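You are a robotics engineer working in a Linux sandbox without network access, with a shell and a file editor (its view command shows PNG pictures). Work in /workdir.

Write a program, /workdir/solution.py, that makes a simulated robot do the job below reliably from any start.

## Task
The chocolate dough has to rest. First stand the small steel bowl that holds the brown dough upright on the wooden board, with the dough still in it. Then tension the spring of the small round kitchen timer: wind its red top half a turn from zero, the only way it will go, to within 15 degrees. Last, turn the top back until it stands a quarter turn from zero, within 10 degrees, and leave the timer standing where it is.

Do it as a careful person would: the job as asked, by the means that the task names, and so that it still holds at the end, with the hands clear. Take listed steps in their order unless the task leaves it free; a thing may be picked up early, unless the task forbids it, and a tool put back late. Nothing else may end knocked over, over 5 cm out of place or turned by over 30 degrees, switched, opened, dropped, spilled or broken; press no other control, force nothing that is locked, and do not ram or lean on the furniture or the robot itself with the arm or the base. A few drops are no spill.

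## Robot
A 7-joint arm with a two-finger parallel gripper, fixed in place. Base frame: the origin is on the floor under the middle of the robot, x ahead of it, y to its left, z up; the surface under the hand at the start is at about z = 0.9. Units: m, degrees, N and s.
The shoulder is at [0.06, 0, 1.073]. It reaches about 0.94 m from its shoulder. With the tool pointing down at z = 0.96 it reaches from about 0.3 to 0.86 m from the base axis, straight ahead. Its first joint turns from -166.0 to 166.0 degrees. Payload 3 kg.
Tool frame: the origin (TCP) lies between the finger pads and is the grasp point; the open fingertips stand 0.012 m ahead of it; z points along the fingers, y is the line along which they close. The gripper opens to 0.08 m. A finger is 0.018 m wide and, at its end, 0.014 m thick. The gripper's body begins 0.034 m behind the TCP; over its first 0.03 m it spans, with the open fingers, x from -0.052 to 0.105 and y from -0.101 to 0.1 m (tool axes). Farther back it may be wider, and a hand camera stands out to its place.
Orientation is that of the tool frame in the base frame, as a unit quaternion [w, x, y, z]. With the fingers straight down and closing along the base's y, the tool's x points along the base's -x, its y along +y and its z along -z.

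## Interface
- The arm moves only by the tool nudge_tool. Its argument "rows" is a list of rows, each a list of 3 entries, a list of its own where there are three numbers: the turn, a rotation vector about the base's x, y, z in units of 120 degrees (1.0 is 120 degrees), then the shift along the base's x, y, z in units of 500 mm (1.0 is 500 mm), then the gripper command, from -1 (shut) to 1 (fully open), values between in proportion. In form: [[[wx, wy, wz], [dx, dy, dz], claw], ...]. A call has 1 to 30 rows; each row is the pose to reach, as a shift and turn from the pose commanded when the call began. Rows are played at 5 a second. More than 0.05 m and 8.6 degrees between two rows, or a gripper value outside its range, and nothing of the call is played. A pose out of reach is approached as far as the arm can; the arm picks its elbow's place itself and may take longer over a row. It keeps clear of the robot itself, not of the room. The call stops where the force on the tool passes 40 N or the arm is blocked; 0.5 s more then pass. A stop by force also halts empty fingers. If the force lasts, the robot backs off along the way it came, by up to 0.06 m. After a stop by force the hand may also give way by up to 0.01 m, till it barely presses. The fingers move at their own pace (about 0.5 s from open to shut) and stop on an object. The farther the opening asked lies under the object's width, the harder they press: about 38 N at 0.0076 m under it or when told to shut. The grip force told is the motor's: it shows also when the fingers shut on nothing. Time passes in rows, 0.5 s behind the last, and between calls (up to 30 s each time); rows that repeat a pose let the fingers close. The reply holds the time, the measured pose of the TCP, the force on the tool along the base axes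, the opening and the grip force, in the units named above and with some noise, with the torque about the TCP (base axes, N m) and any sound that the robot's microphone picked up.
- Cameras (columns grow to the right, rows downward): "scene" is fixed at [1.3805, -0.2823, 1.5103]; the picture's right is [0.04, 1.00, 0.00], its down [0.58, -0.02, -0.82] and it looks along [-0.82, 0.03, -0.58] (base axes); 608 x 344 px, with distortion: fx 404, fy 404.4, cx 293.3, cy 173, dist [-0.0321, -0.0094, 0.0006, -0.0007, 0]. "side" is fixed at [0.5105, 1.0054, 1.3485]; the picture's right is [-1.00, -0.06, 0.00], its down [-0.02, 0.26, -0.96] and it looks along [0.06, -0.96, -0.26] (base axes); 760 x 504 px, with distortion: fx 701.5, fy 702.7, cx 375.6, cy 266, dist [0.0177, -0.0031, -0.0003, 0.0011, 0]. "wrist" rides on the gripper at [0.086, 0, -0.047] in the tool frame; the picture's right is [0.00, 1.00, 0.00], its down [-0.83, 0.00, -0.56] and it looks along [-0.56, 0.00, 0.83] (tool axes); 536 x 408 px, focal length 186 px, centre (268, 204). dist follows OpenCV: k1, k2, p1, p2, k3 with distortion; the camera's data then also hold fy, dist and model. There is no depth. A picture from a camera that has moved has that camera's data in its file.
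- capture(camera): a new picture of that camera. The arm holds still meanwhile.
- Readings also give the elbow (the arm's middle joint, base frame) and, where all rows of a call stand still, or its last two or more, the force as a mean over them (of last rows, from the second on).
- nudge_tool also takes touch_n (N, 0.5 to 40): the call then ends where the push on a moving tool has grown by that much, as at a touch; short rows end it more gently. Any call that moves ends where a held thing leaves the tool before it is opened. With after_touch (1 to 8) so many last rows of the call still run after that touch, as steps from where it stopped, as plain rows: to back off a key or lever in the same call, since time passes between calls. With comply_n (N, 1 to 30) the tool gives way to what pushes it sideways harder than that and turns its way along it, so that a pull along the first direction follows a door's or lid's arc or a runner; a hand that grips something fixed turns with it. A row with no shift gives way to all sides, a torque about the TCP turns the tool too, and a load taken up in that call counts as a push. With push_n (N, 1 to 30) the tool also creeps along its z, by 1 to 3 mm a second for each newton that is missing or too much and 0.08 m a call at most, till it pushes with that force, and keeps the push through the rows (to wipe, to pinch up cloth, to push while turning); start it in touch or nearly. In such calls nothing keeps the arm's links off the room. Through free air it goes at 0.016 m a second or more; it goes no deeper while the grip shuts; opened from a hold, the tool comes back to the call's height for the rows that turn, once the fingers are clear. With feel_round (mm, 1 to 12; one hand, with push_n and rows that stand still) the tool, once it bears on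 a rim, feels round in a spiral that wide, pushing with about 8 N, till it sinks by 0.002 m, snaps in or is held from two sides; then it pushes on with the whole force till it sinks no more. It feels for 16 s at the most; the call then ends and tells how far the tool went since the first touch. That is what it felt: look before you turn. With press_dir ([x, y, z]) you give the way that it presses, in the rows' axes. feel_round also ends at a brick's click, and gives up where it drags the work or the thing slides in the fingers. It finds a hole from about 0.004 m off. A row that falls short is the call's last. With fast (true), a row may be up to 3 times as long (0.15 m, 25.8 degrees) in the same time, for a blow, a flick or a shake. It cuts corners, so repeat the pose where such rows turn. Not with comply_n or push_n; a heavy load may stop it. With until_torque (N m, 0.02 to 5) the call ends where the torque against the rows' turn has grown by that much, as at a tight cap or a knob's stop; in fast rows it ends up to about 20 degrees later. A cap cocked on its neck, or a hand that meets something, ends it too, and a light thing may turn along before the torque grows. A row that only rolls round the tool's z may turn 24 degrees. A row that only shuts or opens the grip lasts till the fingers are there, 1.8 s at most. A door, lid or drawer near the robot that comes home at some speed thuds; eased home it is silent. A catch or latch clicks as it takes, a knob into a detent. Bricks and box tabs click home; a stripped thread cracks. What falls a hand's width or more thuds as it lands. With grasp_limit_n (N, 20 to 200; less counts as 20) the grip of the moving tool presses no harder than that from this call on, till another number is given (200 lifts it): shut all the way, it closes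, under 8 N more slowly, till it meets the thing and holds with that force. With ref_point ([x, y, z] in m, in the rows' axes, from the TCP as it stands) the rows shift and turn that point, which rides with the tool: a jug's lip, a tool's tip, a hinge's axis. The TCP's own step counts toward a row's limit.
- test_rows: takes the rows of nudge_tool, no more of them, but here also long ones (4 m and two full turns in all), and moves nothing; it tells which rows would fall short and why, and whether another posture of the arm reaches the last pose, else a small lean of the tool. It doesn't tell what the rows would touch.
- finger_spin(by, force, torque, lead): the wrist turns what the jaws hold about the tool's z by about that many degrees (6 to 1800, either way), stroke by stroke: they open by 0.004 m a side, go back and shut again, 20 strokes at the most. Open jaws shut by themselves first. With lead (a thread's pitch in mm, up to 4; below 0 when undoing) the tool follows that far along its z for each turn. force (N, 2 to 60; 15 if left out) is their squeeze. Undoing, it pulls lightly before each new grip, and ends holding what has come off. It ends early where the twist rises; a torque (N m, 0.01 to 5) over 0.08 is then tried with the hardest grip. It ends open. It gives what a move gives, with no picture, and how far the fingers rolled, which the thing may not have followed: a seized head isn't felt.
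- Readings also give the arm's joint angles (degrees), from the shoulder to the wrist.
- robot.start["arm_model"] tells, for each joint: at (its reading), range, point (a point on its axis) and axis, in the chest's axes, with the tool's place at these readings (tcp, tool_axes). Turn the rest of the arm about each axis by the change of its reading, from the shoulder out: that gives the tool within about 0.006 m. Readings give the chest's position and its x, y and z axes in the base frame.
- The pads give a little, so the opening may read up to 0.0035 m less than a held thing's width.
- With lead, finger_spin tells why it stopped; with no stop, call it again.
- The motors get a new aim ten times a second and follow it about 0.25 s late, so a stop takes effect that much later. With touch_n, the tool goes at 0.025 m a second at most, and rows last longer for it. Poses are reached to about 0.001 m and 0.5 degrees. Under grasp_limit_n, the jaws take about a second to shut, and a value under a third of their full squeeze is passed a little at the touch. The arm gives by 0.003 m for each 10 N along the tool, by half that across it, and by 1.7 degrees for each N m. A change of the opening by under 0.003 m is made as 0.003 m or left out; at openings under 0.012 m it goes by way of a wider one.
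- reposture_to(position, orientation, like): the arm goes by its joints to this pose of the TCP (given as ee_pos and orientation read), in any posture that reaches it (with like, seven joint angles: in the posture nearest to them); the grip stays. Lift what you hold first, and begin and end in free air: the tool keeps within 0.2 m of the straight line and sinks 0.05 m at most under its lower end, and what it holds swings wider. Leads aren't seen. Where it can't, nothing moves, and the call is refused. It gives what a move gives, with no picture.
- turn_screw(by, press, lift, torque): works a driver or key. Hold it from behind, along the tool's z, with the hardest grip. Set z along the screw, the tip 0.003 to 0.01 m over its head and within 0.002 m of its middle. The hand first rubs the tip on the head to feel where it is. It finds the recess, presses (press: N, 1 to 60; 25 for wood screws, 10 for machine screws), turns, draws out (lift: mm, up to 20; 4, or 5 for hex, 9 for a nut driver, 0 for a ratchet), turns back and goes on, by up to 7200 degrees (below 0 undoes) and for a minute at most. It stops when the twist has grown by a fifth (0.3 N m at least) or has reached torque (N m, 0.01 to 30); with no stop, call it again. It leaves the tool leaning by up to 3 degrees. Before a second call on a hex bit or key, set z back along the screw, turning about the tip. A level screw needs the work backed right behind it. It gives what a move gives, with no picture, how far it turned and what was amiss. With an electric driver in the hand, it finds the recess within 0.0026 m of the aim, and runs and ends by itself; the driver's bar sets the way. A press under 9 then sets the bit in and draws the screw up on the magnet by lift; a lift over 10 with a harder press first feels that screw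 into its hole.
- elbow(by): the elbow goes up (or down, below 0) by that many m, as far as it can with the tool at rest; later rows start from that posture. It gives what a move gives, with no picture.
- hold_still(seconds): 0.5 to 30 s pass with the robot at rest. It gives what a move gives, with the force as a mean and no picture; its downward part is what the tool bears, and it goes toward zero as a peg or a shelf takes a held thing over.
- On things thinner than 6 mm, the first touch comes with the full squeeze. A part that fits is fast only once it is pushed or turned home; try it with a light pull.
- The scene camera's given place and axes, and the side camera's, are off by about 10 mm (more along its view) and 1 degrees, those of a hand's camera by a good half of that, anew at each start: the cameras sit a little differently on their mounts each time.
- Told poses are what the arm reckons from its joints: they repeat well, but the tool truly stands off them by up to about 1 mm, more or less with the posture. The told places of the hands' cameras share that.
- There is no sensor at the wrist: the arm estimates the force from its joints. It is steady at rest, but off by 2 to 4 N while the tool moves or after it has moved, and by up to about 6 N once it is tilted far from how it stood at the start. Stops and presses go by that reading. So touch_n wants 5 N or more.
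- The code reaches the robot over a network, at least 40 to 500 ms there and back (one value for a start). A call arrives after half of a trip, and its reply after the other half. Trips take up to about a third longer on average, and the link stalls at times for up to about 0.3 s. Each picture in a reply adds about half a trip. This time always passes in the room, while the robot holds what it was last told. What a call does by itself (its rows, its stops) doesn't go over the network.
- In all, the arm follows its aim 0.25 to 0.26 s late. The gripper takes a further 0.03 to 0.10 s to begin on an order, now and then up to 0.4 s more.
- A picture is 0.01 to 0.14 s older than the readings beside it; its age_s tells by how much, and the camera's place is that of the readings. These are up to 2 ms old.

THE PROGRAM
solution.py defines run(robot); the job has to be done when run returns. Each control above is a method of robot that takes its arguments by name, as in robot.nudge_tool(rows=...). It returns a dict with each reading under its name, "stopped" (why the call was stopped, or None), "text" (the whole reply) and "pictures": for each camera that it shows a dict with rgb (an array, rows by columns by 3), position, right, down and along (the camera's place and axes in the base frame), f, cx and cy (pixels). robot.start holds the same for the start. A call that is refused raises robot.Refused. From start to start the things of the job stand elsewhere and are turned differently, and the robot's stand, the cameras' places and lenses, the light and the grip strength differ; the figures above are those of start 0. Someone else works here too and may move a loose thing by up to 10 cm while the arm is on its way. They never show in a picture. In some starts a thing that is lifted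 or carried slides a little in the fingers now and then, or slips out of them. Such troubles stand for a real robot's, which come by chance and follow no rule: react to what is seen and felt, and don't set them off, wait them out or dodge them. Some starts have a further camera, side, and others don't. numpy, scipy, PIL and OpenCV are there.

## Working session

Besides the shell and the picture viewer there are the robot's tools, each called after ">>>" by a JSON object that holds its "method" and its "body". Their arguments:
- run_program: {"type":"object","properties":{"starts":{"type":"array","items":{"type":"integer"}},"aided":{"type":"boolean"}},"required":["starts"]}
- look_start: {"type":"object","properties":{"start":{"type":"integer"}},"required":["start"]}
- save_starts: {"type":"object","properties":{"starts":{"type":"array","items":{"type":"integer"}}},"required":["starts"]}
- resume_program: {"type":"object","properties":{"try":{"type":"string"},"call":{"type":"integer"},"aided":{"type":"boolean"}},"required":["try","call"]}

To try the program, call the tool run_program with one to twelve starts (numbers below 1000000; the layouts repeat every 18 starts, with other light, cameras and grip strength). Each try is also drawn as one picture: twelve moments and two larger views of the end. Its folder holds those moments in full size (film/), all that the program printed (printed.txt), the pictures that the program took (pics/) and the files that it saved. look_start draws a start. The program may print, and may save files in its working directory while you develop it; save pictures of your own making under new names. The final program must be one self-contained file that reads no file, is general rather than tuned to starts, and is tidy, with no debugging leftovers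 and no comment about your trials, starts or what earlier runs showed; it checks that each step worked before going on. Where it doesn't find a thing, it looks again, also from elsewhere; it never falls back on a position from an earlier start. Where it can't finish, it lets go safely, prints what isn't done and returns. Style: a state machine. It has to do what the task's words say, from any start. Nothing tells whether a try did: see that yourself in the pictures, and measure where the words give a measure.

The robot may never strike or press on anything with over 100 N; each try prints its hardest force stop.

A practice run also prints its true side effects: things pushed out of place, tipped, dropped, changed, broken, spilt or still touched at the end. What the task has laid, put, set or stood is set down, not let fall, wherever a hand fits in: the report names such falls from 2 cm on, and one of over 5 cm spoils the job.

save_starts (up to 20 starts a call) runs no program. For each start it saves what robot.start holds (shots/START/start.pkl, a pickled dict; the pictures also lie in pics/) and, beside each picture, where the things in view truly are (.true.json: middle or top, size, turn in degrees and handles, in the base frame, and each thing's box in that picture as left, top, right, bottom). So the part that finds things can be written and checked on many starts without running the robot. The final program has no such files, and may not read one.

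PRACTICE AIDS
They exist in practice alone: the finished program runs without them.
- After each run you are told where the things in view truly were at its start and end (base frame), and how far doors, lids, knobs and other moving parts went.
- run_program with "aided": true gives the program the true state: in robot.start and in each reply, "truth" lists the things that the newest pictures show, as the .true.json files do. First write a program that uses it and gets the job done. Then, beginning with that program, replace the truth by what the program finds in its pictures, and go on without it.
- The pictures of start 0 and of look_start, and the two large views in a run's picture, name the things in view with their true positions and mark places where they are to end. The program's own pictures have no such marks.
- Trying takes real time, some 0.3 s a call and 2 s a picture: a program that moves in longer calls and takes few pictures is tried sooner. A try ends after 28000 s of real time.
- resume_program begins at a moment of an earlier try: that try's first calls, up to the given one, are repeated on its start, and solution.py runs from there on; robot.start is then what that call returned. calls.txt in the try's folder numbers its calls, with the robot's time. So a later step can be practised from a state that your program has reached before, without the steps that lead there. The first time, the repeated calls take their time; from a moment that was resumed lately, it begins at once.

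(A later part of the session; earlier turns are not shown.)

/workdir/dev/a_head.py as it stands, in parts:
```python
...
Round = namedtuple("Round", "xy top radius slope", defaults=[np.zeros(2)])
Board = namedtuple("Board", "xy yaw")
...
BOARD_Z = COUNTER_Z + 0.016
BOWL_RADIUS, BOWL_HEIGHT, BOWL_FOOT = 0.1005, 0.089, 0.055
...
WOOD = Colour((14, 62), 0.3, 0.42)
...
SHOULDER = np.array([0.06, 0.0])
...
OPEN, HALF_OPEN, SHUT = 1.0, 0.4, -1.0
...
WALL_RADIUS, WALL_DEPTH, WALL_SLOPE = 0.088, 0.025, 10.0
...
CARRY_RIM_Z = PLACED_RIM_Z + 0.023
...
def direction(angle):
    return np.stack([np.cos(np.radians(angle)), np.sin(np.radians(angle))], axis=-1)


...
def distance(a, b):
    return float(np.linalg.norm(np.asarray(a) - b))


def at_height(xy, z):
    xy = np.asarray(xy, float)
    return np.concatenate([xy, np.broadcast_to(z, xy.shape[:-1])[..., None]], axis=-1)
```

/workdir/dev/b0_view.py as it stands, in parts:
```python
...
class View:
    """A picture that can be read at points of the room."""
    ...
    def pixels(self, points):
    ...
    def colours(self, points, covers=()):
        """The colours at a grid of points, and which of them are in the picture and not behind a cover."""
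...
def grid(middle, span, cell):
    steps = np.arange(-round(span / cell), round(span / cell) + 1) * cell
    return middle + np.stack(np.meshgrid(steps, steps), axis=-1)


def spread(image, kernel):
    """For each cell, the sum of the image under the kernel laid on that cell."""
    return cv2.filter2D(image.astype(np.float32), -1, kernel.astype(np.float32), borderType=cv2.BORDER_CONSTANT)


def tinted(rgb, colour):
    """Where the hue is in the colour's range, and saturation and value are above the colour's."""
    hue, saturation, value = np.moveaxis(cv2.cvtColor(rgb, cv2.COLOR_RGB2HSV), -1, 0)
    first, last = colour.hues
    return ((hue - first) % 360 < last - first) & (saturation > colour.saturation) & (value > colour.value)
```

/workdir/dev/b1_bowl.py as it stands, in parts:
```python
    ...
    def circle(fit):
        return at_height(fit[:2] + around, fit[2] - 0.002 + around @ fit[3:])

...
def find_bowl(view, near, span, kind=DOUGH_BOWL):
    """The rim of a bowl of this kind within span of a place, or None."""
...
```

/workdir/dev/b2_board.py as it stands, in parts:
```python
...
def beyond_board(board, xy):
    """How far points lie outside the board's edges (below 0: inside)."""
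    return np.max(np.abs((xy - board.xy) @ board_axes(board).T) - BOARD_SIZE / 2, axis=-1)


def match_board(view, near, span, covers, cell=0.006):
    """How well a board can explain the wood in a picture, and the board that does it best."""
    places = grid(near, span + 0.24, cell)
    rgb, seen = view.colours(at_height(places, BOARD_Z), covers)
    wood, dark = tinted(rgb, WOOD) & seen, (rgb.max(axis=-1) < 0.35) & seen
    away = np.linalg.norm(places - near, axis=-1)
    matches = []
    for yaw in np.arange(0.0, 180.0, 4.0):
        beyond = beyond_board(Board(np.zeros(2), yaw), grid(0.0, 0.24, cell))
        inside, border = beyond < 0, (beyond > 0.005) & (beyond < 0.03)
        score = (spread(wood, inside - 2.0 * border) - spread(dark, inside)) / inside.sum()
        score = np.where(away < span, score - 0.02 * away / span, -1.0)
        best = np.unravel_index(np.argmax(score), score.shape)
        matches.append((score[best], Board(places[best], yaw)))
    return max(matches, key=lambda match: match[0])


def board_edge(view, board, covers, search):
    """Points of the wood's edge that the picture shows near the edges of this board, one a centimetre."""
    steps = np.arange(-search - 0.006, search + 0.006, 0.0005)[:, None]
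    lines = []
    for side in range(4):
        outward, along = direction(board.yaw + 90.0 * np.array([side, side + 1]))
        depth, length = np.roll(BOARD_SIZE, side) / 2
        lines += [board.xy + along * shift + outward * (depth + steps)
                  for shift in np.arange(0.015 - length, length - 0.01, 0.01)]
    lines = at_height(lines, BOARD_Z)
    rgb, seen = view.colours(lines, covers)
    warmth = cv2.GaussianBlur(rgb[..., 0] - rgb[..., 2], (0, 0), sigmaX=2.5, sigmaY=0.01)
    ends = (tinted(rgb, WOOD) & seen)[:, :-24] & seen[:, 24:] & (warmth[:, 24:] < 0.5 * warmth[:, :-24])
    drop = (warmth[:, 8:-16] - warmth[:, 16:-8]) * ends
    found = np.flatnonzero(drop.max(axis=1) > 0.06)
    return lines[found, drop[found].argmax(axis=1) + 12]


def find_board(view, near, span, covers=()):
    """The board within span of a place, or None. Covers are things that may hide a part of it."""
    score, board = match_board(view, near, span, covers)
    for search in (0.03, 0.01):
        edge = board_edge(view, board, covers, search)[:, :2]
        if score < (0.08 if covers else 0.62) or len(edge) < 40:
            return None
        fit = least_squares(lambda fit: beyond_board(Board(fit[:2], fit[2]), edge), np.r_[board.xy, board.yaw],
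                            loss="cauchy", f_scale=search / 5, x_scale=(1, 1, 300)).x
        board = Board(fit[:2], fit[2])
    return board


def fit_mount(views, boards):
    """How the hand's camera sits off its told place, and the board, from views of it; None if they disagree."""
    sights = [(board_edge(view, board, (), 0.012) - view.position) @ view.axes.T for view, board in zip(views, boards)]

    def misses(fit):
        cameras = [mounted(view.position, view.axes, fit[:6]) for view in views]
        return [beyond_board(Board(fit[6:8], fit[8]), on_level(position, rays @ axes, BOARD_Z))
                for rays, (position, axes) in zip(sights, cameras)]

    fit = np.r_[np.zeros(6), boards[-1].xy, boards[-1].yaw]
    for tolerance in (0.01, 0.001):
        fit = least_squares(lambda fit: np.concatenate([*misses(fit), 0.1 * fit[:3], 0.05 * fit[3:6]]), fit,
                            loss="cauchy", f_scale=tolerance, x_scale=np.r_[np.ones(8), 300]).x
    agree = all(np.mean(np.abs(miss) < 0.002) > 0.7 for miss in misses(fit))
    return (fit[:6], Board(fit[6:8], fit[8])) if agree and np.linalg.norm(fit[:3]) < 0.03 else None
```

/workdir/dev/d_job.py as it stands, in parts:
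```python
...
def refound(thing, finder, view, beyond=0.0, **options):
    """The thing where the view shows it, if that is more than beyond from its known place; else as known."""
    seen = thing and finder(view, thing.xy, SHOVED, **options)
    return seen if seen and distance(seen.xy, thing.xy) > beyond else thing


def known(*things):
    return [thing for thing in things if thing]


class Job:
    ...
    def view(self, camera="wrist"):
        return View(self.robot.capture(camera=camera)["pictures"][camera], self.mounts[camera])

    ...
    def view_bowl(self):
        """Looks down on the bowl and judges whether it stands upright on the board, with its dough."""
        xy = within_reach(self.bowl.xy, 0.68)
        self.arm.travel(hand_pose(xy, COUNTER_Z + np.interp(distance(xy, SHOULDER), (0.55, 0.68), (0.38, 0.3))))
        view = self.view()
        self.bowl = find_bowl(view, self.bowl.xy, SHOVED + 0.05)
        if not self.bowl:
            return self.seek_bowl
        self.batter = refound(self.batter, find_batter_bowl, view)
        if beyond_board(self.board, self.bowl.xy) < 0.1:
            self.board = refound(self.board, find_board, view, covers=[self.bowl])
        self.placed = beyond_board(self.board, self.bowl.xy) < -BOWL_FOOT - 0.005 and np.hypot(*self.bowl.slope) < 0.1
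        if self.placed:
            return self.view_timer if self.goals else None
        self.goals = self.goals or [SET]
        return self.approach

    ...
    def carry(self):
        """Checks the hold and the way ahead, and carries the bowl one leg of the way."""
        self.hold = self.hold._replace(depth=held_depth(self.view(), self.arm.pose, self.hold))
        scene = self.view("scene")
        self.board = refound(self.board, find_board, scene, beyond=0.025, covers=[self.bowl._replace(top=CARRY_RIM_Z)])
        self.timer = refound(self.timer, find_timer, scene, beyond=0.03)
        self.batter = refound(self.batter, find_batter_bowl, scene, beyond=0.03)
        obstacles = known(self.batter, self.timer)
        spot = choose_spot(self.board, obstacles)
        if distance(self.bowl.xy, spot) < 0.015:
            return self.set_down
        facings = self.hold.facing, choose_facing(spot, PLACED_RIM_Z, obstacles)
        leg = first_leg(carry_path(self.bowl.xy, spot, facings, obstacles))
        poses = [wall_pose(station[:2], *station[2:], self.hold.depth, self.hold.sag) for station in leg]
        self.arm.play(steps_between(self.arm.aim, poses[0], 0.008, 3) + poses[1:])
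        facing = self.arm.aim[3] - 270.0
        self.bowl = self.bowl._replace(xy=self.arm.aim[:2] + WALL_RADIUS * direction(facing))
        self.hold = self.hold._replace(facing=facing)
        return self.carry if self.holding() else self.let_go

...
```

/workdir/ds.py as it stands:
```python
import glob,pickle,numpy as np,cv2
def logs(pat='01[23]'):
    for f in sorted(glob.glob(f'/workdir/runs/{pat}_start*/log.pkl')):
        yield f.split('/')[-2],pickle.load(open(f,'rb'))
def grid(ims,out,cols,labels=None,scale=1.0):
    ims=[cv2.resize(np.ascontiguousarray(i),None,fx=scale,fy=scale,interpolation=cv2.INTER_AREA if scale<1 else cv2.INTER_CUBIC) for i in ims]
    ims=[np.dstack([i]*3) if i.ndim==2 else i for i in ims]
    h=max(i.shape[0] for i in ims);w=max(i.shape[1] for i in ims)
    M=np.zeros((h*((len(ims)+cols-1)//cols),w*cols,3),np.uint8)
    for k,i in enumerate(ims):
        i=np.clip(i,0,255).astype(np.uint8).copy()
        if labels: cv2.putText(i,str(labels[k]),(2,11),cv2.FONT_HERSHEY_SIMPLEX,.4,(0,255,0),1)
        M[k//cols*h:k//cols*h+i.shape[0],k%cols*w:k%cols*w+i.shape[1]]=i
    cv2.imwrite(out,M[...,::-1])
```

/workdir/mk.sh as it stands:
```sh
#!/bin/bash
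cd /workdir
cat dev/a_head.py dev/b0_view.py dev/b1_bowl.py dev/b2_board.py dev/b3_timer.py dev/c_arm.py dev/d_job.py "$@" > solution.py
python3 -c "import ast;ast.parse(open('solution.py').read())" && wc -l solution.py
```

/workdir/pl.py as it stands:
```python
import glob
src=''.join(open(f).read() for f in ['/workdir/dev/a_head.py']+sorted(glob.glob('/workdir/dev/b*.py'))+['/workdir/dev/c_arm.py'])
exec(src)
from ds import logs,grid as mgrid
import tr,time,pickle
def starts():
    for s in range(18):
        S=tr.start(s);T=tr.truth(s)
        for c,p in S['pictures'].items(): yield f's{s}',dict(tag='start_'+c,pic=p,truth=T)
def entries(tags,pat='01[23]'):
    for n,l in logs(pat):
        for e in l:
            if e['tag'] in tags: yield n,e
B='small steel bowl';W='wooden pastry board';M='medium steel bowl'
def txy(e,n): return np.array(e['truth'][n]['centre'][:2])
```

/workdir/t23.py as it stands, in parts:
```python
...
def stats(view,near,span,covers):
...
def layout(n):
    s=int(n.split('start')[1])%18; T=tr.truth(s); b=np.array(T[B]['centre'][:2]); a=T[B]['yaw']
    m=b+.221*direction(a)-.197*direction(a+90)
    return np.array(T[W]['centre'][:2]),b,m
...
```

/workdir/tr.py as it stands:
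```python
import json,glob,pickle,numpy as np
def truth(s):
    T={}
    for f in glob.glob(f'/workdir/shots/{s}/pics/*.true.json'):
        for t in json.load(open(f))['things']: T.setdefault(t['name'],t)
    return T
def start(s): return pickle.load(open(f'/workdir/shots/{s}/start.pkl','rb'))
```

```bash
cd /workdir && python3 - <<'E'
p='dev/b2_board.py'; s=open(p).read()
a=s.index("def match_board"); b=s.index("def board_edge")
s=s[:a]+'''def match_board(view, near, span, covers, cell=0.006):
    """The board that best explains the wood in a picture, and how well it fits where it is in sight."""
    places = grid(near, span + 0.24, cell)
    rgb, seen = view.colours(at_height(places, BOARD_Z), covers)
    wood, dark = tinted(rgb, WOOD) & seen, (rgb.max(axis=-1) < 0.35) & seen
    away = np.linalg.norm(places - near, axis=-1)
    matches = []
    for yaw in np.arange(0.0, 180.0, 4.0):
        beyond = beyond_board(Board(np.zeros(2), yaw), grid(0.0, 0.24, cell))
        inside, border = beyond < 0, (beyond > 0.005) & (beyond < 0.03)
        score = np.where(away < span, spread(wood, inside - 2.0 * border) - spread(dark, inside), -np.inf)
        best = np.unravel_index(np.argmax(score), score.shape)
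        matches.append((score[best], Board(places[best], yaw)))
    score, board = max(matches, key=lambda match: match[0])
    return board, score / (1 + np.sum(seen & (beyond_board(board, places) < 0)))


'''+s[b:]
a=s.index("def find_board"); b=s.index("def fit_mount")
s=s[:a]+'''def find_board(view, near, span, covers=()):
    """The board within span of a place, or None. Covers are things that may hide a part of it."""
    board, share = match_board(view, near, span, covers)
    for search in (0.03, 0.01):
        edge = board_edge(view, board, covers, search)[:, :2]
        if share < 0.55 or len(edge) < 40:
            return None
        fit = least_squares(lambda fit: beyond_board(Board(fit[:2], fit[2]), edge), np.r_[board.xy, board.yaw],
                            loss="cauchy", f_scale=search / 5, x_scale=(1, 1, 300))
        board = Board(fit.x[:2], fit.x[2])
    return board if np.sum(np.abs(fit.fun) < 0.006) >= max(42, 0.65 * len(edge)) else None


'''+s[b:]
open(p,'w').write(s)
p='dev/d_job.py'; s=open(p).read()
s=s.replace('''            self.board = refound(self.board, find_board, view, covers=[self.bowl])
''','''            covers = known(self.bowl, self.batter)
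            self.board = (find_board(view, self.bowl.xy, 0.3, covers)
                          or find_board(self.view("scene"), self.bowl.xy, 0.3, covers) or self.board)
''')
s=s.replace('''        self.board = refound(self.board, find_board, scene, beyond=0.025, covers=[self.bowl._replace(top=CARRY_RIM_Z)])
        self.timer = refound(self.timer, find_timer, scene, beyond=0.03)
        self.batter = refound(self.batter, find_batter_bowl, scene, beyond=0.03)
''','''        self.timer = refound(self.timer, find_timer, scene, beyond=0.03)
        self.batter = refound(self.batter, find_batter_bowl, scene, beyond=0.03)
        covers = known(self.bowl._replace(top=CARRY_RIM_Z), self.batter)
        self.board = refound(self.board, find_board, scene, beyond=0.025, covers=covers)
''')
open(p,'w').write(s)
E
cat > t24.py <<'E'
from t23 import *
R=defaultdict(list)
for n,l in logs('02[0-2]'):
    w,b,m=layout(n); batter=Round(m,1.004,.119); nv=0
    for e in l:
        if e['tag'] not in ('carry_scene','view_bowl','calibrate','calibrate_scene'): continue
        v=View(e['pic'],e['mount']); cov=[batter]; tag=e['tag']
        if e['hold']: cov+=[Round(e['pose'][:2]+WALL_RADIUS*direction(e['hold'][0]),CARRY_RIM_Z,BOWL_RADIUS)]
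        elif tag=='view_bowl':
            nv+=1
            if nv!=2: continue
            cov+=[find_bowl(v,e['pose'][:2],.3)]
        else: cov=[]
        r=find_board(v,w,.25,cov); R[tag].append(r and round(1000*distance(r.xy,w)))
for n,e in list(starts())+list(entries(['over_bowl','start_scene'])):
    r=find_board(View(e['pic']),SHOULDER,.8); R[e['tag']].append(r and round(1000*distance(r.xy,txy(e,W))))
for k,v in R.items(): print(k,' '.join('-' if x is None else str(x) for x in v))
E
python3 t24.py
```

```text
calibrate 2 2 2 7 9 7 5 4 7 3 3 2 5 3 5 7 9 8 - - 4 14 16 15 5 8 6 6 6 8 5 - 9 6 3 4 - 1 5 - - - 7 6 3 2 4 1 5 3 5 12 12 12 - - 7 5 3 3 - - - 7 7 7 2 8 4
calibrate_scene 20 14 31 10 10 17 - 53 21 - 13 10 - 18 24 - 15 7 7 17 5 15 4
carry_scene - - - - - 1 4 5 6 6 6 - - - - 6 0 1 2 2 2 2 4 4 5 5 6 2 1 1 8 - - - - - 10 10 9 9 1 1 1 8 8 8 9 8 8 10 10 11 - 1 2 - - 1 2 2 4 5 5 6 - - - 10 10 1 2 2 2 1 1 1 2 2 2 - - 11 - - 8 5 5 6 - 4 3 - 11 0 0 0 1 0 6 0 - - 1 2 2 2 2 2 2 1 1 1 1 - - 1 1 1 1 0 2 3 3 4
view_bowl 1 2 1 0 1 1 1 1 1 1 1 1 1 1 1 1 2 1 0 1 1 1 1
start_scene 20 33 9 31 15 4 - 13 21 40 14 28 17 11 30 25 42 26 14 30 12 6 3 36 22 34 28 19 25 60 22 23 7 18
start_wrist 2 7 9 6 1 - 12 5 - 7 8 3 2 10 - - - -
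start_side 13 35 20 28 20 41 44 15 44 2 - 23 39 3 16 17 4 31
over_bowl - - - - - - - - - - - - - - - -
```

```bash
cd /workdir && sed -i 's/np.sum(np.abs(fit.fun) < 0.006) >= max(42, 0.65 \* len(edge))/np.sum(np.abs(fit.fun) < 0.005) >= 42/' dev/b2_board.py && sed -i 's/        r=find_board(v,w,.25,cov); R\[tag\].append(r and round(1000\*distance(r.xy,w)))/&\n        if tag=="carry_scene": r=find_board(v,w,.25,cov[1:]); R[tag+"_nob"].append(r and round(1000*distance(r.xy,w)))/' t24.py && python3 t24.py
```

```text
calibrate 2 2 2 7 9 7 5 4 7 3 3 2 5 3 5 7 9 8 6 2 4 14 16 15 5 8 6 6 6 8 5 5 9 6 3 4 6 1 5 12 12 10 7 6 3 2 4 1 5 3 5 12 12 12 5 5 7 5 3 3 4 4 7 7 7 7 2 8 4
calibrate_scene 20 14 31 10 10 17 8 53 21 16 13 10 8 18 24 39 15 7 7 17 5 15 4
carry_scene - - - - - 1 4 5 6 6 6 - - - - 6 0 1 2 2 2 2 4 4 5 5 6 2 1 1 8 - - 1 3 9 10 10 9 9 1 1 1 8 8 8 9 8 8 10 10 - - 1 2 - - 1 2 2 4 5 5 6 2 3 9 10 10 1 2 2 2 1 1 1 2 2 2 11 11 11 - - 8 5 5 6 - 4 3 - 11 0 0 0 1 0 6 0 - - 1 2 2 2 2 2 2 1 1 1 1 - - 1 1 1 1 0 2 3 3 4
carry_scene_nob - - - - - 1 4 5 6 6 6 - - - - 6 0 1 2 2 2 2 4 4 5 5 6 2 1 1 8 - - 1 3 9 10 10 9 9 1 1 1 8 8 8 9 8 8 10 10 - - 1 2 - - 1 2 2 4 5 5 6 2 3 9 10 10 2 2 2 2 1 1 1 2 2 2 11 11 11 - - 8 2 4 - - - - - 11 0 0 0 1 0 6 0 - - 1 2 2 2 2 2 2 1 1 1 1 - - 1 1 1 1 0 2 3 3 4
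view_bowl 1 2 1 0 1 1 1 1 1 1 1 1 1 1 1 1 2 1 0 1 1 1 1
start_scene 20 33 9 31 15 4 44 13 21 40 14 28 17 11 30 25 42 26 14 30 12 6 3 36 22 34 28 19 25 60 22 23 7 18
start_wrist 2 7 9 6 1 - 12 5 - 7 8 3 2 10 - - - 8
start_side 13 35 20 28 20 41 44 15 44 2 13 23 39 3 16 17 4 31
over_bowl - - - - - - - - - - - - - - - -
```

```bash
cd /workdir && cat > dev/z_fault.py <<'E'

_Job2 = Job
class Job(_Job2):
    def __init__(self, robot):
        super().__init__(robot)
        self.rng = np.random.default_rng(int(np.asarray(robot.start['pictures']['scene']['rgb']).sum()) + SEED)
        self.drop_at = self.rng.uniform(0.0, 0.42)
        self.faults = set(self.rng.choice(['bowl1', 'bowl2', 'none'], 1)) | set(self.rng.choice(['timer1', 'timer2', 'timer3'], 1)) | {'drop'}
        self.origin = None
        print(sorted(str(f) for f in self.faults), round(self.drop_at, 2))
        play = self.arm.play
        def faulty(poses, **o):
            if self.tag == 'carry' and 'drop' in self.faults:
                far = [i for i, p in enumerate(poses) if distance(p[:2] + WALL_RADIUS * direction(p[3] - 270), self.origin) > self.drop_at]
                if far:
                    self.faults.discard('drop')
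                    play(poses[:far[0] + 1])
                    self.arm.claw = -0.3; play([self.arm.aim] * 2); self.arm.claw = SHUT; play([self.arm.aim] * 4)
                    print('dropped; board gap %.3f opening %.4f' % (beyond_board(self.board, self.arm.aim[:2] + WALL_RADIUS * direction(self.arm.aim[3] - 270)), self.arm.opening))
                    return False
            return play(poses, **o)
        self.arm.play = faulty
    def shove(self, name, thing, low, high):
        if name in self.faults:
            self.faults.discard(name)
            d = self.rng.uniform(low, high) * direction(self.rng.uniform(0, 360)); print(name, d.round(3))
            return thing._replace(xy=thing.xy + d)
        return thing
    def approach(self):
        if self.origin is None: self.origin = self.bowl.xy
        self.bowl = self.shove('bowl1', self.bowl, .05, .1); return super().approach()
    def grasp(self):
        self.bowl = self.shove('bowl2', self.bowl, .02, .05); return super().grasp()
    def view_timer(self):
        self.timer = self.shove('timer1', self.timer, .07, .1); return super().view_timer()
    def read_dial(self):
        self.timer = self.shove('timer2', self.timer, .02, .05); return super().read_dial()
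    def lower_hand(self):
        self.timer = self.shove('timer3', self.timer, .01, .08); return super().lower_hand()
SEED = 0
E
./mk.sh dev/z_dev.py dev/z_fault.py
```

```text
1020 solution.py
```

>>> {"method": "run_program", "body": {"starts": [112,0,5,7,10,13], "aided": true}}

```text
start 112: the program ran to its end; ended at 228 s after 145 calls; force stops 0; side effects: none; picture: runs/023_start112/film.png
truly, at the start (base frame, m): small steel bowl middle [0.111, 0.818, 0.959], turned 0.0 degrees; wooden pastry board middle [0.069, 0.476, 0.908], turned 2.0 degrees; dial middle [0.45, 0.433, 0.948], turned to 0.0 degrees (shut 0.0, open 355.0); teaspoon middle [-0.22, 0.525, 0.907], turned -6.0 degrees; wooden spoon middle [-0.27, 0.59, 0.908], turned 4.0 degrees; hob plus key middle [-0.145, 0.714, 0.903], slid to -0.0 (shut 0.0, open 0.002); hob minus key middle [-0.185, 0.714, 0.903], slid to -0.0 (shut 0.0, open 0.002); right ring key middle [-0.245, 0.714, 0.903], slid to -0.0 (shut 0.0, open 0.002); middle ring key middle [-0.285, 0.714, 0.903], slid to -0.0 (shut 0.0, open 0.002)
truly, at the end (base frame, m): small steel bowl middle [0.068, 0.479, 0.961], turned 19.0 degrees; wooden pastry board middle [0.069, 0.476, 0.908], turned 2.0 degrees; dial middle [0.448, 0.433, 0.948], turned to 92.6 degrees (shut 0.0, open 355.0); chocolate dough middle [0.064, 0.475, 0.942]; medium steel bowl middle [0.332, 0.621, 0.952], turned 0.0 degrees
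truly, parts that move: dial turns from 0 (shut) to 355 (open) degrees: 0 at the start, 0 to 181.5 on the way, 92.6 at the end; hob plus key slides from 0 (shut) to 2 (open) mm: -0 at the start, -0 to -0 on the way, -0 at the end; hob minus key slides from 0 (shut) to 2 (open) mm: -0 at the start, -0 to -0 on the way, -0 at the end; right ring key slides from 0 (shut) to 2 (open) mm: -0 at the start, -0 to -0 on the way, -0 at the end; middle ring key slides from 0 (shut) to 2 (open) mm: -0 at the start, -0 to -0 on the way, -0 at the end; front left ring key slides from 0 (shut) to 2 (open) mm: -0 at the start, -0 to -0 on the way, -0 at the end
['bowl2', 'drop', 'timer2'] 0.13
bowl2 [-0.024 -0.01 ]
dropped; board gap 0.036 opening 0.0069
timer2 [-0.034 -0.027]
sW(W15) cal(W0) sO(M3 T3) sB(B2 z2 s0.01) vB(B2 z3 s0.00) ap(B2 z2 s0.01) grasp lift(d25 s4 t0) c(d26 s4 t1) c(d24 s10 t1) c(d10 s10 t5) c(d13 s10 t1) c(d14 s10 t2) set_down(z5) let_go vB(B1 z3 s0.02 W1) vT(T1 M2 [0, -120, -27]) R(0/0.0) vT(T1 M2 [0, -120, -27]) vT(T1 M2 [0, -120, -27]) R(0/0.0) lh s(91) s(181) R(178/179.3) lh s(92) R(92/93.3) vB(B1 z3 s0.01 W1) t=228
Done: the bowl stands on the board and the timer at 92 degrees.

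start 0: the program ran to its end; ended at 231 s after 143 calls; force stops 0; side effects: none; picture: runs/023_start0/film.png
truly, at the start (base frame, m): small steel bowl middle [0.918, -0.161, 0.959], turned -90.0 degrees; wooden pastry board middle [0.487, -0.092, 0.908], turned 80.0 degrees; dial middle [0.381, -0.5, 0.948], turned to 0.0 degrees (shut 0.0, open 355.0); medium steel bowl middle [0.721, -0.382, 0.952], turned -90.0 degrees; kitchen timer middle [0.381, -0.5, 0.917], turned -91.0 degrees; vanilla batter middle [0.723, -0.386, 0.916]; teaspoon middle [0.625, 0.17, 0.907], turned -96.0 degrees
truly, at the end (base frame, m): small steel bowl middle [0.486, -0.101, 0.961], turned -97.0 degrees; wooden pastry board middle [0.487, -0.092, 0.908], turned 80.0 degrees; dial middle [0.381, -0.5, 0.948], turned to 90.1 degrees (shut 0.0, open 355.0); chocolate dough middle [0.468, -0.088, 0.944]
truly, parts that move: dial turns from 0 (shut) to 355 (open) degrees: 0 at the start, 0 to 183.1 on the way, 90.1 at the end; hob plus key slides from 0 (shut) to 2 (open) mm: -0 at the start, -0 to -0 on the way, -0 at the end; hob minus key slides from 0 (shut) to 2 (open) mm: -0 at the start, -0 to -0 on the way, -0 at the end; right ring key slides from 0 (shut) to 2 (open) mm: -0 at the start, -0 to -0 on the way, -0 at the end; middle ring key slides from 0 (shut) to 2 (open) mm: -0 at the start, -0 to -0 on the way, -0 at the end; front left ring key slides from 0 (shut) to 2 (open) mm: -0 at the start, -0 to -0 on the way, -0 at the end; right cupboard door turns from 0 (shut) to 108 (open) degrees: 0 at the start, 0 to 0 on the way, 0 at the end
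['drop', 'none', 'timer3'] 0.06
dropped; board gap 0.194 opening 0.0037
timer3 [ 0.049 -0.029]
sW(W20) cal(W0) sO(M4 T6) sB(B10 z6 s0.02) vB(B4 z3 s0.01) ap(B1 z2 s0.01) grasp lift(d25 s0 t0) c(d23 s2 t1) c(d24 s1 t9) c(d23 s1 t8) c(d0 s1 t8) c(d0 s1 t8) c(d0 s1 t8) set_down(z-8) let_go vB(B1 z2 s0.01 W1) vT(T1 M5 [0, -165, 90]) R(0/0.0) lh vT(T1 M5 [0, -165, 90]) vT(T2 M5 [0, -165, 90]) R(0/0.0) lh s(183) R(181/180.9) lh s(92) R(90/90.7) vB(B1 z2 s0.02 W0) t=231
Done: the bowl stands on the board and the timer at 90 degrees.

start 5: the program ran to its end; ended at 94 s after 48 calls; force stops 0; side effects: none; picture: runs/023_start5/film.png
truly, at the start (base frame, m): small steel bowl middle [0.692, 0.536, 0.959], turned -45.0 degrees; wooden pastry board middle [0.376, 0.342, 0.908], turned -43.0 degrees; dial middle [0.534, 0.054, 0.948], turned to 0.0 degrees (shut 0.0, open 355.0); medium steel bowl middle [0.71, 0.24, 0.952], turned -45.0 degrees; teaspoon middle [0.251, 0.562, 0.907], turned -51.0 degrees; chocolate dough middle [0.686, 0.535, 0.94]; vanilla batter middle [0.713, 0.238, 0.916]; hob plus key middle [0.438, 0.643, 0.903], slid to -0.0 (shut 0.0, open 0.002); kitchen timer middle [0.534, 0.054, 0.917], turned 146.0 degrees; wooden spoon middle [0.262, 0.643, 0.908], turned -41.0 degrees; hob minus key middle [0.409, 0.671, 0.903], slid to -0.0 (shut 0.0, open 0.002)
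truly, at the end (base frame, m): small steel bowl middle [0.692, 0.536, 0.959], turned -45.0 degrees; wooden pastry board middle [0.376, 0.342, 0.908], turned -43.0 degrees; dial middle [0.534, 0.054, 0.948], turned to 0.0 degrees (shut 0.0, open 355.0); teaspoon middle [0.251, 0.562, 0.907], turned -51.0 degrees; kitchen timer middle [0.534, 0.054, 0.917], turned 146.0 degrees; wooden spoon middle [0.262, 0.643, 0.908], turned -41.0 degrees; hob plus key middle [0.438, 0.643, 0.903], slid to -0.0 (shut 0.0, open 0.002); medium steel bowl middle [0.71, 0.24, 0.952], turned -45.0 degrees; hob minus key middle [0.409, 0.671, 0.903], slid to -0.0 (shut 0.0, open 0.002); vanilla batter middle [0.713, 0.238, 0.916]; chocolate dough middle [0.686, 0.535, 0.94]; right ring key middle [0.367, 0.713, 0.903], slid to -0.0 (shut 0.0, open 0.002)
truly, parts that move: dial turns from 0 (shut) to 355 (open) degrees: 0 at the start, 0 to 0 on the way, 0 at the end; hob plus key slides from 0 (shut) to 2 (open) mm: -0 at the start, -0 to -0 on the way, -0 at the end; hob minus key slides from 0 (shut) to 2 (open) mm: -0 at the start, -0 to -0 on the way, -0 at the end; right ring key slides from 0 (shut) to 2 (open) mm: -0 at the start, -0 to -0 on the way, -0 at the end
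['drop', 'none', 'timer1'] 0.41
sW(W4) cal(W-) sW(W41) cal(W-) sW(W15) cal(W-) sW(W13) cal(W-) sW(W10) cal(W-) sW(W4) cal(W-) sW(W41) cal(W-) sW(W15) cal(W-) sW(W12) cal(W-) sW(W10) cal(W-) t=94
Not done: the dough bowl does not stand on the board; the timer is not wound half a turn; the timer is not turned back to a quarter turn

start 7: the program ran to its end; ended at 226 s after 147 calls; force stops 0; side effects: none; picture: runs/023_start7/film.png
truly, at the start (base frame, m): small steel bowl middle [0.657, 0.571, 0.959], turned -45.0 degrees; wooden pastry board middle [0.172, 0.389, 0.908], turned 52.0 degrees; dial middle [0.44, 0.064, 0.948], turned to 0.0 degrees (shut 0.0, open 355.0); teaspoon middle [0.215, 0.598, 0.907], turned -51.0 degrees; kitchen timer middle [0.44, 0.064, 0.917], turned -161.0 degrees; medium steel bowl middle [0.674, 0.275, 0.952], turned -45.0 degrees; wooden spoon middle [0.226, 0.679, 0.908], turned -41.0 degrees
truly, at the end (base frame, m): small steel bowl middle [0.173, 0.39, 0.961], turned -65.0 degrees; wooden pastry board middle [0.172, 0.389, 0.908], turned 52.0 degrees; dial middle [0.439, 0.065, 0.948], turned to 90.5 degrees (shut 0.0, open 355.0); chocolate dough middle [0.155, 0.382, 0.943]; teaspoon middle [0.215, 0.598, 0.907], turned -51.0 degrees
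truly, parts that move: dial turns from 0 (shut) to 355 (open) degrees: 0 at the start, 0 to 182.1 on the way, 90.5 at the end; hob plus key slides from 0 (shut) to 2 (open) mm: -0 at the start, -0 to -0 on the way, -0 at the end; hob minus key slides from 0 (shut) to 2 (open) mm: -0 at the start, -0 to -0 on the way, -0 at the end; right ring key slides from 0 (shut) to 2 (open) mm: -0 at the start, -0 to -0 on the way, -0 at the end; middle ring key slides from 0 (shut) to 2 (open) mm: -0 at the start, -0 to -0 on the way, -0 at the end; front left ring key slides from 0 (shut) to 2 (open) mm: -0 at the start, -0 to -0 on the way, -0 at the end; back left ring key slides from 0 (shut) to 2 (open) mm: -0 at the start, -0 to -0 on the way, -0 at the end
['bowl1', 'drop', 'timer3'] 0.02
bowl1 [0.028 0.093]
dropped; board gap 0.302 opening 0.0047
timer3 [-0.03  -0.014]
sW(W13) cal(W1) sO(M4 T14) sB(B15 z-12 s0.01) vB(B3 z2 s0.01) ap(B2 z2 s0.03) ap(B3 z2 s0.01) grasp lift(d25 s0 t0) c(d25 s2 t1) c(d12 s2 t2) c(d10 s1 t0) c(d11 s1 t2) c(d11 s1 t1) c(d11 s1 t1) c(d13 s1 t1) set_down(z3) let_go vB(B2 z3 s0.03 W1) vT(T0 M3 [0, -165, 90]) R(0/0.0) lh vT(T1 M3 [0, -165, 90]) vT(T1 M4 [0, -165, 90]) R(0/0.0) lh s(182) R(180/179.5) lh s(92) R(91/91.2) vB(B2 z3 s0.02 W1) t=225
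Done: the bowl stands on the board and the timer at 91 degrees.

start 10: the program ran to its end; ended at 305 s after 185 calls; force stops 0; side effects: none; picture: runs/023_start10/film.png
truly, at the start (base frame, m): small steel bowl middle [0.061, 0.868, 0.959], turned 0.0 degrees; wooden pastry board middle [-0.008, 0.493, 0.908], turned 10.0 degrees; dial middle [0.237, 0.493, 0.948], turned to 0.0 degrees (shut 0.0, open 355.0); teaspoon middle [-0.27, 0.575, 0.907], turned -6.0 degrees; wooden spoon middle [-0.32, 0.64, 0.908], turned 4.0 degrees; hob minus key middle [-0.235, 0.764, 0.903], slid to -0.0 (shut 0.0, open 0.002); right ring key middle [-0.295, 0.764, 0.903], slid to -0.0 (shut 0.0, open 0.002); hob plus key middle [-0.195, 0.764, 0.903], slid to -0.0 (shut 0.0, open 0.002); middle ring key middle [-0.335, 0.764, 0.903], slid to -0.0 (shut 0.0, open 0.002); front left ring key middle [-0.375, 0.764, 0.903], slid to -0.0 (shut 0.0, open 0.002); back left ring key middle [-0.415, 0.764, 0.903], slid to -0.0 (shut 0.0, open 0.002); hob power key middle [-0.475, 0.764, 0.903], slid to -0.0 (shut 0.0, open 0.002); top left drawer unit drawer middle [-0.48, 0.527, 0.779], slid to 0.0 (shut 0.0, open 0.475)
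truly, at the end (base frame, m): small steel bowl middle [-0.006, 0.496, 0.961], turned 5.0 degrees; wooden pastry board middle [-0.008, 0.493, 0.908], turned 10.0 degrees; dial middle [0.235, 0.492, 0.948], turned to 90.5 degrees (shut 0.0, open 355.0); chocolate dough middle [-0.003, 0.477, 0.943]; kitchen timer middle [0.235, 0.492, 0.917], turned 67.0 degrees
truly, parts that move: dial turns from 0 (shut) to 355 (open) degrees: 0 at the start, 0 to 181.3 on the way, 90.5 at the end; hob minus key slides from 0 (shut) to 2 (open) mm: -0 at the start, -0 to -0 on the way, -0 at the end; right ring key slides from 0 (shut) to 2 (open) mm: -0 at the start, -0 to -0 on the way, -0 at the end; hob plus key slides from 0 (shut) to 2 (open) mm: -0 at the start, -0 to -0 on the way, -0 at the end; middle ring key slides from 0 (shut) to 2 (open) mm: -0 at the start, -0 to -0 on the way, -0 at the end; front left ring key slides from 0 (shut) to 2 (open) mm: -0 at the start, -0 to -0 on the way, -0 at the end; back left ring key slides from 0 (shut) to 2 (open) mm: -0 at the start, -0 to -0 on the way, -0 at the end; hob power key slides from 0 (shut) to 2 (open) mm: -0 at the start, -0 to -0 on the way, -0 at the end
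['drop', 'none', 'timer3'] 0.01
dropped; board gap 0.182 opening 0.0053
timer3 [-0.023  0.024]
sW(W14) cal(W2) sO(M18 T12) sB(B4 z13 s0.00) vB(B10 z2 s0.01) ap(B4 z2 s0.01) grasp lift(d25 s2 t0) c(d25 s5 t1) c(d7 s5 t2) c(d7 s5 t1) c(d6 s5 t1) c(d6 s5 t1) c(d7 s5 t1) set_down(z-1) let_go vB(B1 z3 s0.02 W2) vT(T3 M13 [-15, -32, 27]) R(0/0.0) lh vT(T1 M13 [-15, -32, 27]) vT(T2 M11 [-15, -32, 27]) R(0/0.0) lh s(45) s(90) s(135) s(181) R(177/177.4) lh s(134) s(92) R(91/91.3) vB(B1 z2 s0.02 W1) t=304
Done: the bowl stands on the board and the timer at 91 degrees.

start 13: the program ran to its end; ended at 235 s after 150 calls; force stops 0; side effects: none; picture: runs/023_start13/film.png
truly, at the start (base frame, m): small steel bowl middle [0.918, -0.161, 0.959], turned -90.0 degrees; wooden pastry board middle [0.459, -0.075, 0.908], turned -177.0 degrees; dial middle [0.4, -0.592, 0.948], turned to 0.0 degrees (shut 0.0, open 355.0); kitchen timer middle [0.4, -0.592, 0.917], turned -161.0 degrees
truly, at the end (base frame, m): small steel bowl middle [0.461, -0.09, 0.961], turned -147.0 degrees; wooden pastry board middle [0.459, -0.075, 0.908], turned -177.0 degrees; dial middle [0.401, -0.592, 0.948], turned to 90.0 degrees (shut 0.0, open 355.0); chocolate dough middle [0.464, -0.079, 0.942]
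truly, parts that move: dial turns from 0 (shut) to 355 (open) degrees: 0 at the start, 0 to 183 on the way, 90 at the end; hob plus key slides from 0 (shut) to 2 (open) mm: -0 at the start, -0 to -0 on the way, -0 at the end; hob minus key slides from 0 (shut) to 2 (open) mm: -0 at the start, -0 to -0 on the way, -0 at the end; right ring key slides from 0 (shut) to 2 (open) mm: -0 at the start, -0 to -0 on the way, -0 at the end; middle ring key slides from 0 (shut) to 2 (open) mm: -0 at the start, -0 to -0 on the way, -0 at the end; front left ring key slides from 0 (shut) to 2 (open) mm: -0 at the start, -0 to -0 on the way, -0 at the end; back left ring key slides from 0 (shut) to 2 (open) mm: -0 at the start, -0 to -0 on the way, -0 at the end; top right drawer unit drawer slides from 0 (shut) to 475 (open) mm: 0 at the start, 0 to 0 on the way, 0 at the end
['drop', 'none', 'timer3'] 0.31
dropped; board gap 0.023 opening 0.0092
timer3 [-0.05  -0.052]
sW(W15) cal(W1) sO(M5 T5) sB(B12 z4 s0.01) vB(B2 z1 s0.01) ap(B1 z1 s0.02) grasp lift(d25 s10 t0) c(d24 s12 t1) c(d24 s13 t1) c(d23 s13 t1) c(d23 s22 t2) c(d28 s24 t10) c(d30 s24 t10) c(d32 s24 t11) set_down(z10) let_go vB(B1 z1 s0.01 W1) vT(T0 M5 [0, -165, 90]) R(0/0.0) lh vT(T1 M5 [0, -165, 90]) vT(T1 M4 [0, -165, 90]) R(0/0.0) lh s(182) R(181/181.0) lh s(92) R(91/90.7) vB(B1 z2 s0.02 W1) t=234
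Done: the bowl stands on the board and the timer at 91 degrees.
```

```bash
cd /workdir && cat > t25.py <<'E'
from t23 import *
l=pickle.load(open('runs/023_start5/log.pkl','rb'))
w=np.array([.376,.342]); ims=[]
for e in [e for e in l if e['tag']=='calibrate'][:4]:
    v=View(e['pic']); print(stats(v,w,.15,()), match_board(v,w,.15,())) if False else None
    b,sh=match_board(v,w,.15,()); print(b,sh,len(board_edge(v,b,(),.03)),len(board_edge(v,b,(),.01)),e['pose'].round(2))
    im=np.array(e['pic']['rgb']).copy(); im2=im.copy(); im2[tinted(v.rgb,WOOD)]=(0,255,0)
    for p in v.pixels(board_edge(v,b,(),.03)): cv2.circle(im,tuple(int(round(c)) for c in p),1,(0,255,0),-1)
    ims+=[im,im2]
mgrid(ims[:4],'/tmp/a.png',2,None,1)
E
python3 t25.py
```

```text
Board(xy=array([0.364, 0.342]), yaw=np.float64(48.0)) 0.357080035180299 61 60 [ 3.8000e-01  3.4000e-01  1.1400e+00  1.3693e+02 -8.0000e-02 -2.1000e-01]
Board(xy=array([0.364, 0.348]), yaw=np.float64(44.0)) 0.5266299357208448 54 42 [ 3.7000e-01  3.0000e-01  1.1400e+00  1.3384e+02 -1.5000e-01 -6.0000e-02]
Board(xy=array([0.364, 0.342]), yaw=np.float64(48.0)) 0.4419525065963061 67 67 [ 3.7000e-01  3.3000e-01  1.1400e+00  1.3595e+02 -9.0000e-02 -2.1000e-01]
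Board(xy=array([0.364, 0.342]), yaw=np.float64(48.0)) 0.44327176781002636 73 73 [  0.37   0.33   1.14 136.46   0.17  -0.19]
```

View /tmp/a.png

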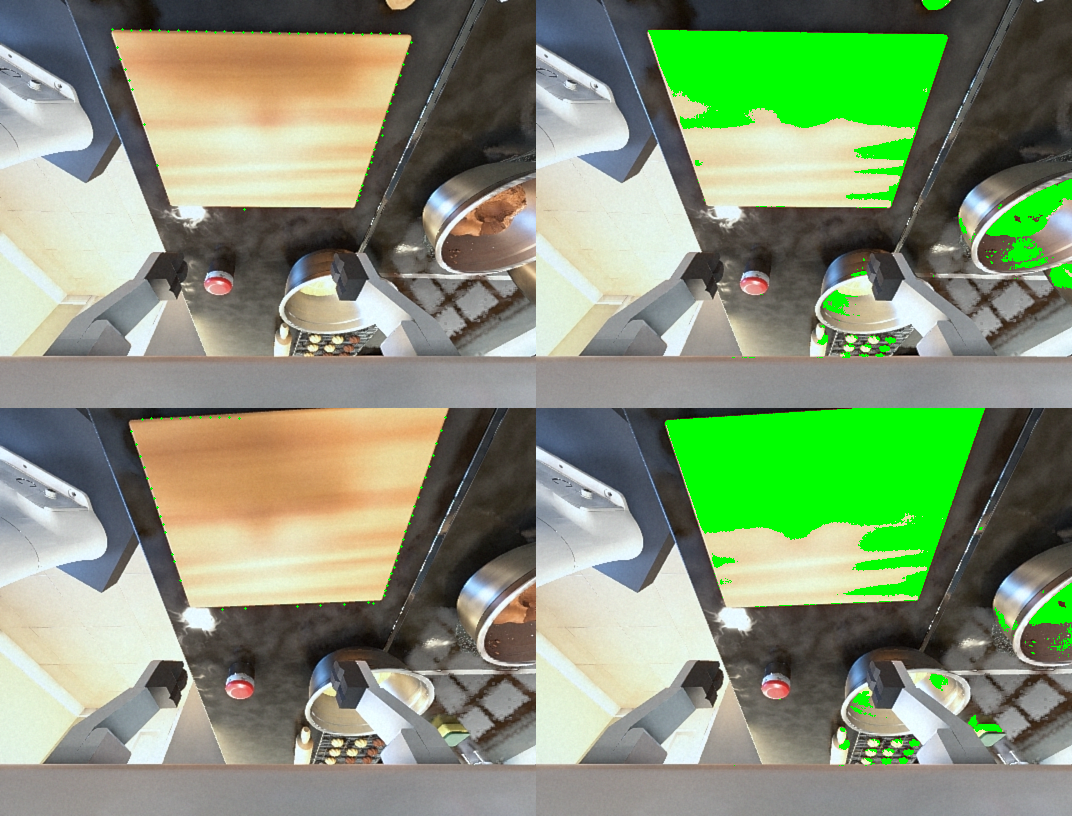

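>>> {"method": "save_starts", "body": {"starts": [200,201,202,203,204,205,206,207,208,209,210,211,212,213,214,215,216,217,218,219]}}

```text
shots/200: start.pkl, pics/000_scene.true.json, pics/000_wrist.true.json, pics/000_side.true.json
shots/201: start.pkl, pics/000_scene.true.json, pics/000_wrist.true.json, pics/000_side.true.json
shots/202: start.pkl, pics/000_scene.true.json, pics/000_wrist.true.json, pics/000_side.true.json
shots/203: start.pkl, pics/000_scene.true.json, pics/000_wrist.true.json, pics/000_side.true.json
shots/204: start.pkl, pics/000_scene.true.json, pics/000_wrist.true.json, pics/000_side.true.json
shots/205: start.pkl, pics/000_scene.true.json, pics/000_wrist.true.json, pics/000_side.true.json
shots/206: start.pkl, pics/000_scene.true.json, pics/000_wrist.true.json, pics/000_side.true.json
shots/207: start.pkl, pics/000_scene.true.json, pics/000_wrist.true.json, pics/000_side.true.json
shots/208: start.pkl, pics/000_scene.true.json, pics/000_wrist.true.json, pics/000_side.true.json
shots/209: start.pkl, pics/000_scene.true.json, pics/000_wrist.true.json, pics/000_side.true.json
shots/210: start.pkl, pics/000_scene.true.json, pics/000_wrist.true.json, pics/000_side.true.json
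shots/211: start.pkl, pics/000_scene.true.json, pics/000_wrist.true.json, pics/000_side.true.json
shots/212: start.pkl, pics/000_scene.true.json, pics/000_wrist.true.json, pics/000_side.true.json
shots/213: start.pkl, pics/000_scene.true.json, pics/000_wrist.true.json, pics/000_side.true.json
shots/214: start.pkl, pics/000_scene.true.json, pics/000_wrist.true.json, pics/000_side.true.json
shots/215: start.pkl, pics/000_scene.true.json, pics/000_wrist.true.json, pics/000_side.true.json
shots/216: start.pkl, pics/000_scene.true.json, pics/000_wrist.true.json, pics/000_side.true.json
shots/217: start.pkl, pics/000_scene.true.json, pics/000_wrist.true.json, pics/000_side.true.json
shots/218: start.pkl, pics/000_scene.true.json, pics/000_wrist.true.json, pics/000_side.true.json
shots/219: start.pkl, pics/000_scene.true.json, pics/000_wrist.true.json, pics/000_side.true.json
```

>>> {"method": "save_starts", "body": {"starts": [220,221,222,223,224,225,226,227,228,229,230,231,232,233,234,235,236,237,238,239]}}

```text
shots/220: start.pkl, pics/000_scene.true.json, pics/000_wrist.true.json, pics/000_side.true.json
shots/221: start.pkl, pics/000_scene.true.json, pics/000_wrist.true.json, pics/000_side.true.json
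shots/222: start.pkl, pics/000_scene.true.json, pics/000_wrist.true.json, pics/000_side.true.json
shots/223: start.pkl, pics/000_scene.true.json, pics/000_wrist.true.json, pics/000_side.true.json
shots/224: start.pkl, pics/000_scene.true.json, pics/000_wrist.true.json, pics/000_side.true.json
shots/225: start.pkl, pics/000_scene.true.json, pics/000_wrist.true.json, pics/000_side.true.json
shots/226: start.pkl, pics/000_scene.true.json, pics/000_wrist.true.json, pics/000_side.true.json
shots/227: start.pkl, pics/000_scene.true.json, pics/000_wrist.true.json, pics/000_side.true.json
shots/228: start.pkl, pics/000_scene.true.json, pics/000_wrist.true.json, pics/000_side.true.json
shots/229: start.pkl, pics/000_scene.true.json, pics/000_wrist.true.json, pics/000_side.true.json
shots/230: start.pkl, pics/000_scene.true.json, pics/000_wrist.true.json, pics/000_side.true.json
shots/231: start.pkl, pics/000_scene.true.json, pics/000_wrist.true.json, pics/000_side.true.json
shots/232: start.pkl, pics/000_scene.true.json, pics/000_wrist.true.json, pics/000_side.true.json
shots/233: start.pkl, pics/000_scene.true.json, pics/000_wrist.true.json, pics/000_side.true.json
shots/234: start.pkl, pics/000_scene.true.json, pics/000_wrist.true.json, pics/000_side.true.json
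shots/235: start.pkl, pics/000_scene.true.json, pics/000_wrist.true.json, pics/000_side.true.json
shots/236: start.pkl, pics/000_scene.true.json, pics/000_wrist.true.json, pics/000_side.true.json
shots/237: start.pkl, pics/000_scene.true.json, pics/000_wrist.true.json, pics/000_side.true.json
shots/238: start.pkl, pics/000_scene.true.json, pics/000_wrist.true.json, pics/000_side.true.json
shots/239: start.pkl, pics/000_scene.true.json, pics/000_wrist.true.json, pics/000_side.true.json
```

>>> {"method": "save_starts", "body": {"starts": [240,241,242,243,244,245,246,247,248,249,250,251,252,253,254,255,256,257,258,259]}}

```text
shots/240: start.pkl, pics/000_scene.true.json, pics/000_wrist.true.json, pics/000_side.true.json
shots/241: start.pkl, pics/000_scene.true.json, pics/000_wrist.true.json, pics/000_side.true.json
shots/242: start.pkl, pics/000_scene.true.json, pics/000_wrist.true.json, pics/000_side.true.json
shots/243: start.pkl, pics/000_scene.true.json, pics/000_wrist.true.json, pics/000_side.true.json
shots/244: start.pkl, pics/000_scene.true.json, pics/000_wrist.true.json, pics/000_side.true.json
shots/245: start.pkl, pics/000_scene.true.json, pics/000_wrist.true.json, pics/000_side.true.json
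shots/246: start.pkl, pics/000_scene.true.json, pics/000_wrist.true.json, pics/000_side.true.json
shots/247: start.pkl, pics/000_scene.true.json, pics/000_wrist.true.json, pics/000_side.true.json
shots/248: start.pkl, pics/000_scene.true.json, pics/000_wrist.true.json, pics/000_side.true.json
shots/249: start.pkl, pics/000_scene.true.json, pics/000_wrist.true.json, pics/000_side.true.json
shots/250: start.pkl, pics/000_scene.true.json, pics/000_wrist.true.json, pics/000_side.true.json
shots/251: start.pkl, pics/000_scene.true.json, pics/000_wrist.true.json, pics/000_side.true.json
shots/252: start.pkl, pics/000_scene.true.json, pics/000_wrist.true.json, pics/000_side.true.json
shots/253: start.pkl, pics/000_scene.true.json, pics/000_wrist.true.json, pics/000_side.true.json
shots/254: start.pkl, pics/000_scene.true.json, pics/000_wrist.true.json, pics/000_side.true.json
shots/255: start.pkl, pics/000_scene.true.json, pics/000_wrist.true.json, pics/000_side.true.json
shots/256: start.pkl, pics/000_scene.true.json, pics/000_wrist.true.json, pics/000_side.true.json
shots/257: start.pkl, pics/000_scene.true.json, pics/000_wrist.true.json, pics/000_side.true.json
shots/258: start.pkl, pics/000_scene.true.json, pics/000_wrist.true.json, pics/000_side.true.json
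shots/259: start.pkl, pics/000_scene.true.json, pics/000_wrist.true.json, pics/000_side.true.json
```

```bash
cd /workdir && cat > t26.py <<'E'
from pl import *
rows=[]
S=list(range(18))+list(range(200,260))
for s in S:
    st=tr.start(s);T=tr.truth(s)
    b=Board(np.array(T[W]['centre'][:2]),T[W]['yaw']+90)
    for c,p in st['pictures'].items():
        v=View(p); pts=grid(b.xy,.2,.005); rgb,seen=v.colours(at_height(pts,BOARD_Z)); m=seen&(beyond_board(b,pts)<-.03)
        if m.sum()<300: continue
        hsv=cv2.cvtColor(rgb,cv2.COLOR_RGB2HSV)[m]
        rows.append((s,c,*np.median(hsv,axis=0),v.rgb.mean(),np.median(v.rgb),tinted(rgb,WOOD)[m].mean()))
np.set_printoptions(suppress=True,linewidth=150)
for c in ('scene','wrist','side'):
    a=np.array([r[2:] for r in rows if r[1]==c]); print(c,len(a),'h s v mean med woodshare'); print(np.percentile(a,[0,5,25,50,75,95,100],axis=0).round(2))
w=sorted([r for r in rows if r[1]=='wrist'],key=lambda r:r[5])
sel=w[:4]+w[-8:]
mgrid([tr.start(r[0])['pictures']['wrist']['rgb'] for r in sel],'/tmp/a.png',4,[str(r[0]) for r in sel],.6)
E
python3 t26.py
```

```text
scene 78 h s v mean med woodshare
[[15.43  0.31  0.65  0.28  0.18  0.48]
 [24.    0.38  0.71  0.33  0.24  0.81]
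 [26.5   0.51  0.77  0.37  0.29  1.  ]
 [27.71  0.54  0.85  0.4   0.36  1.  ]
 [28.67  0.61  0.92  0.45  0.41  1.  ]
 [31.54  0.64  1.    0.55  0.54  1.  ]
 [41.67  0.66  1.    0.6   0.62  1.  ]]
wrist 64 h s v mean med woodshare
[[25.24  0.36  0.53  0.28  0.18  0.58]
 [26.21  0.4   0.68  0.34  0.26  0.83]
 [27.23  0.5   0.8   0.36  0.31  0.99]
 [28.3   0.54  0.88  0.41  0.37  1.  ]
 [29.81  0.59  0.93  0.48  0.45  1.  ]
 [34.23  0.65  1.    0.56  0.55  1.  ]
 [35.98  0.69  1.    0.59  0.59  1.  ]]
side 78 h s v mean med woodshare
[[24.12  0.39  0.6   0.28  0.25  0.67]
 [24.71  0.44  0.66  0.35  0.31  0.89]
 [26.56  0.53  0.74  0.38  0.36  0.99]
 [27.37  0.59  0.83  0.43  0.41  1.  ]
 [28.7   0.62  0.87  0.46  0.48  1.  ]
 [30.58  0.65  0.96  0.55  0.54  1.  ]
 [38.93  0.66  1.    0.58  0.6   1.  ]]
```

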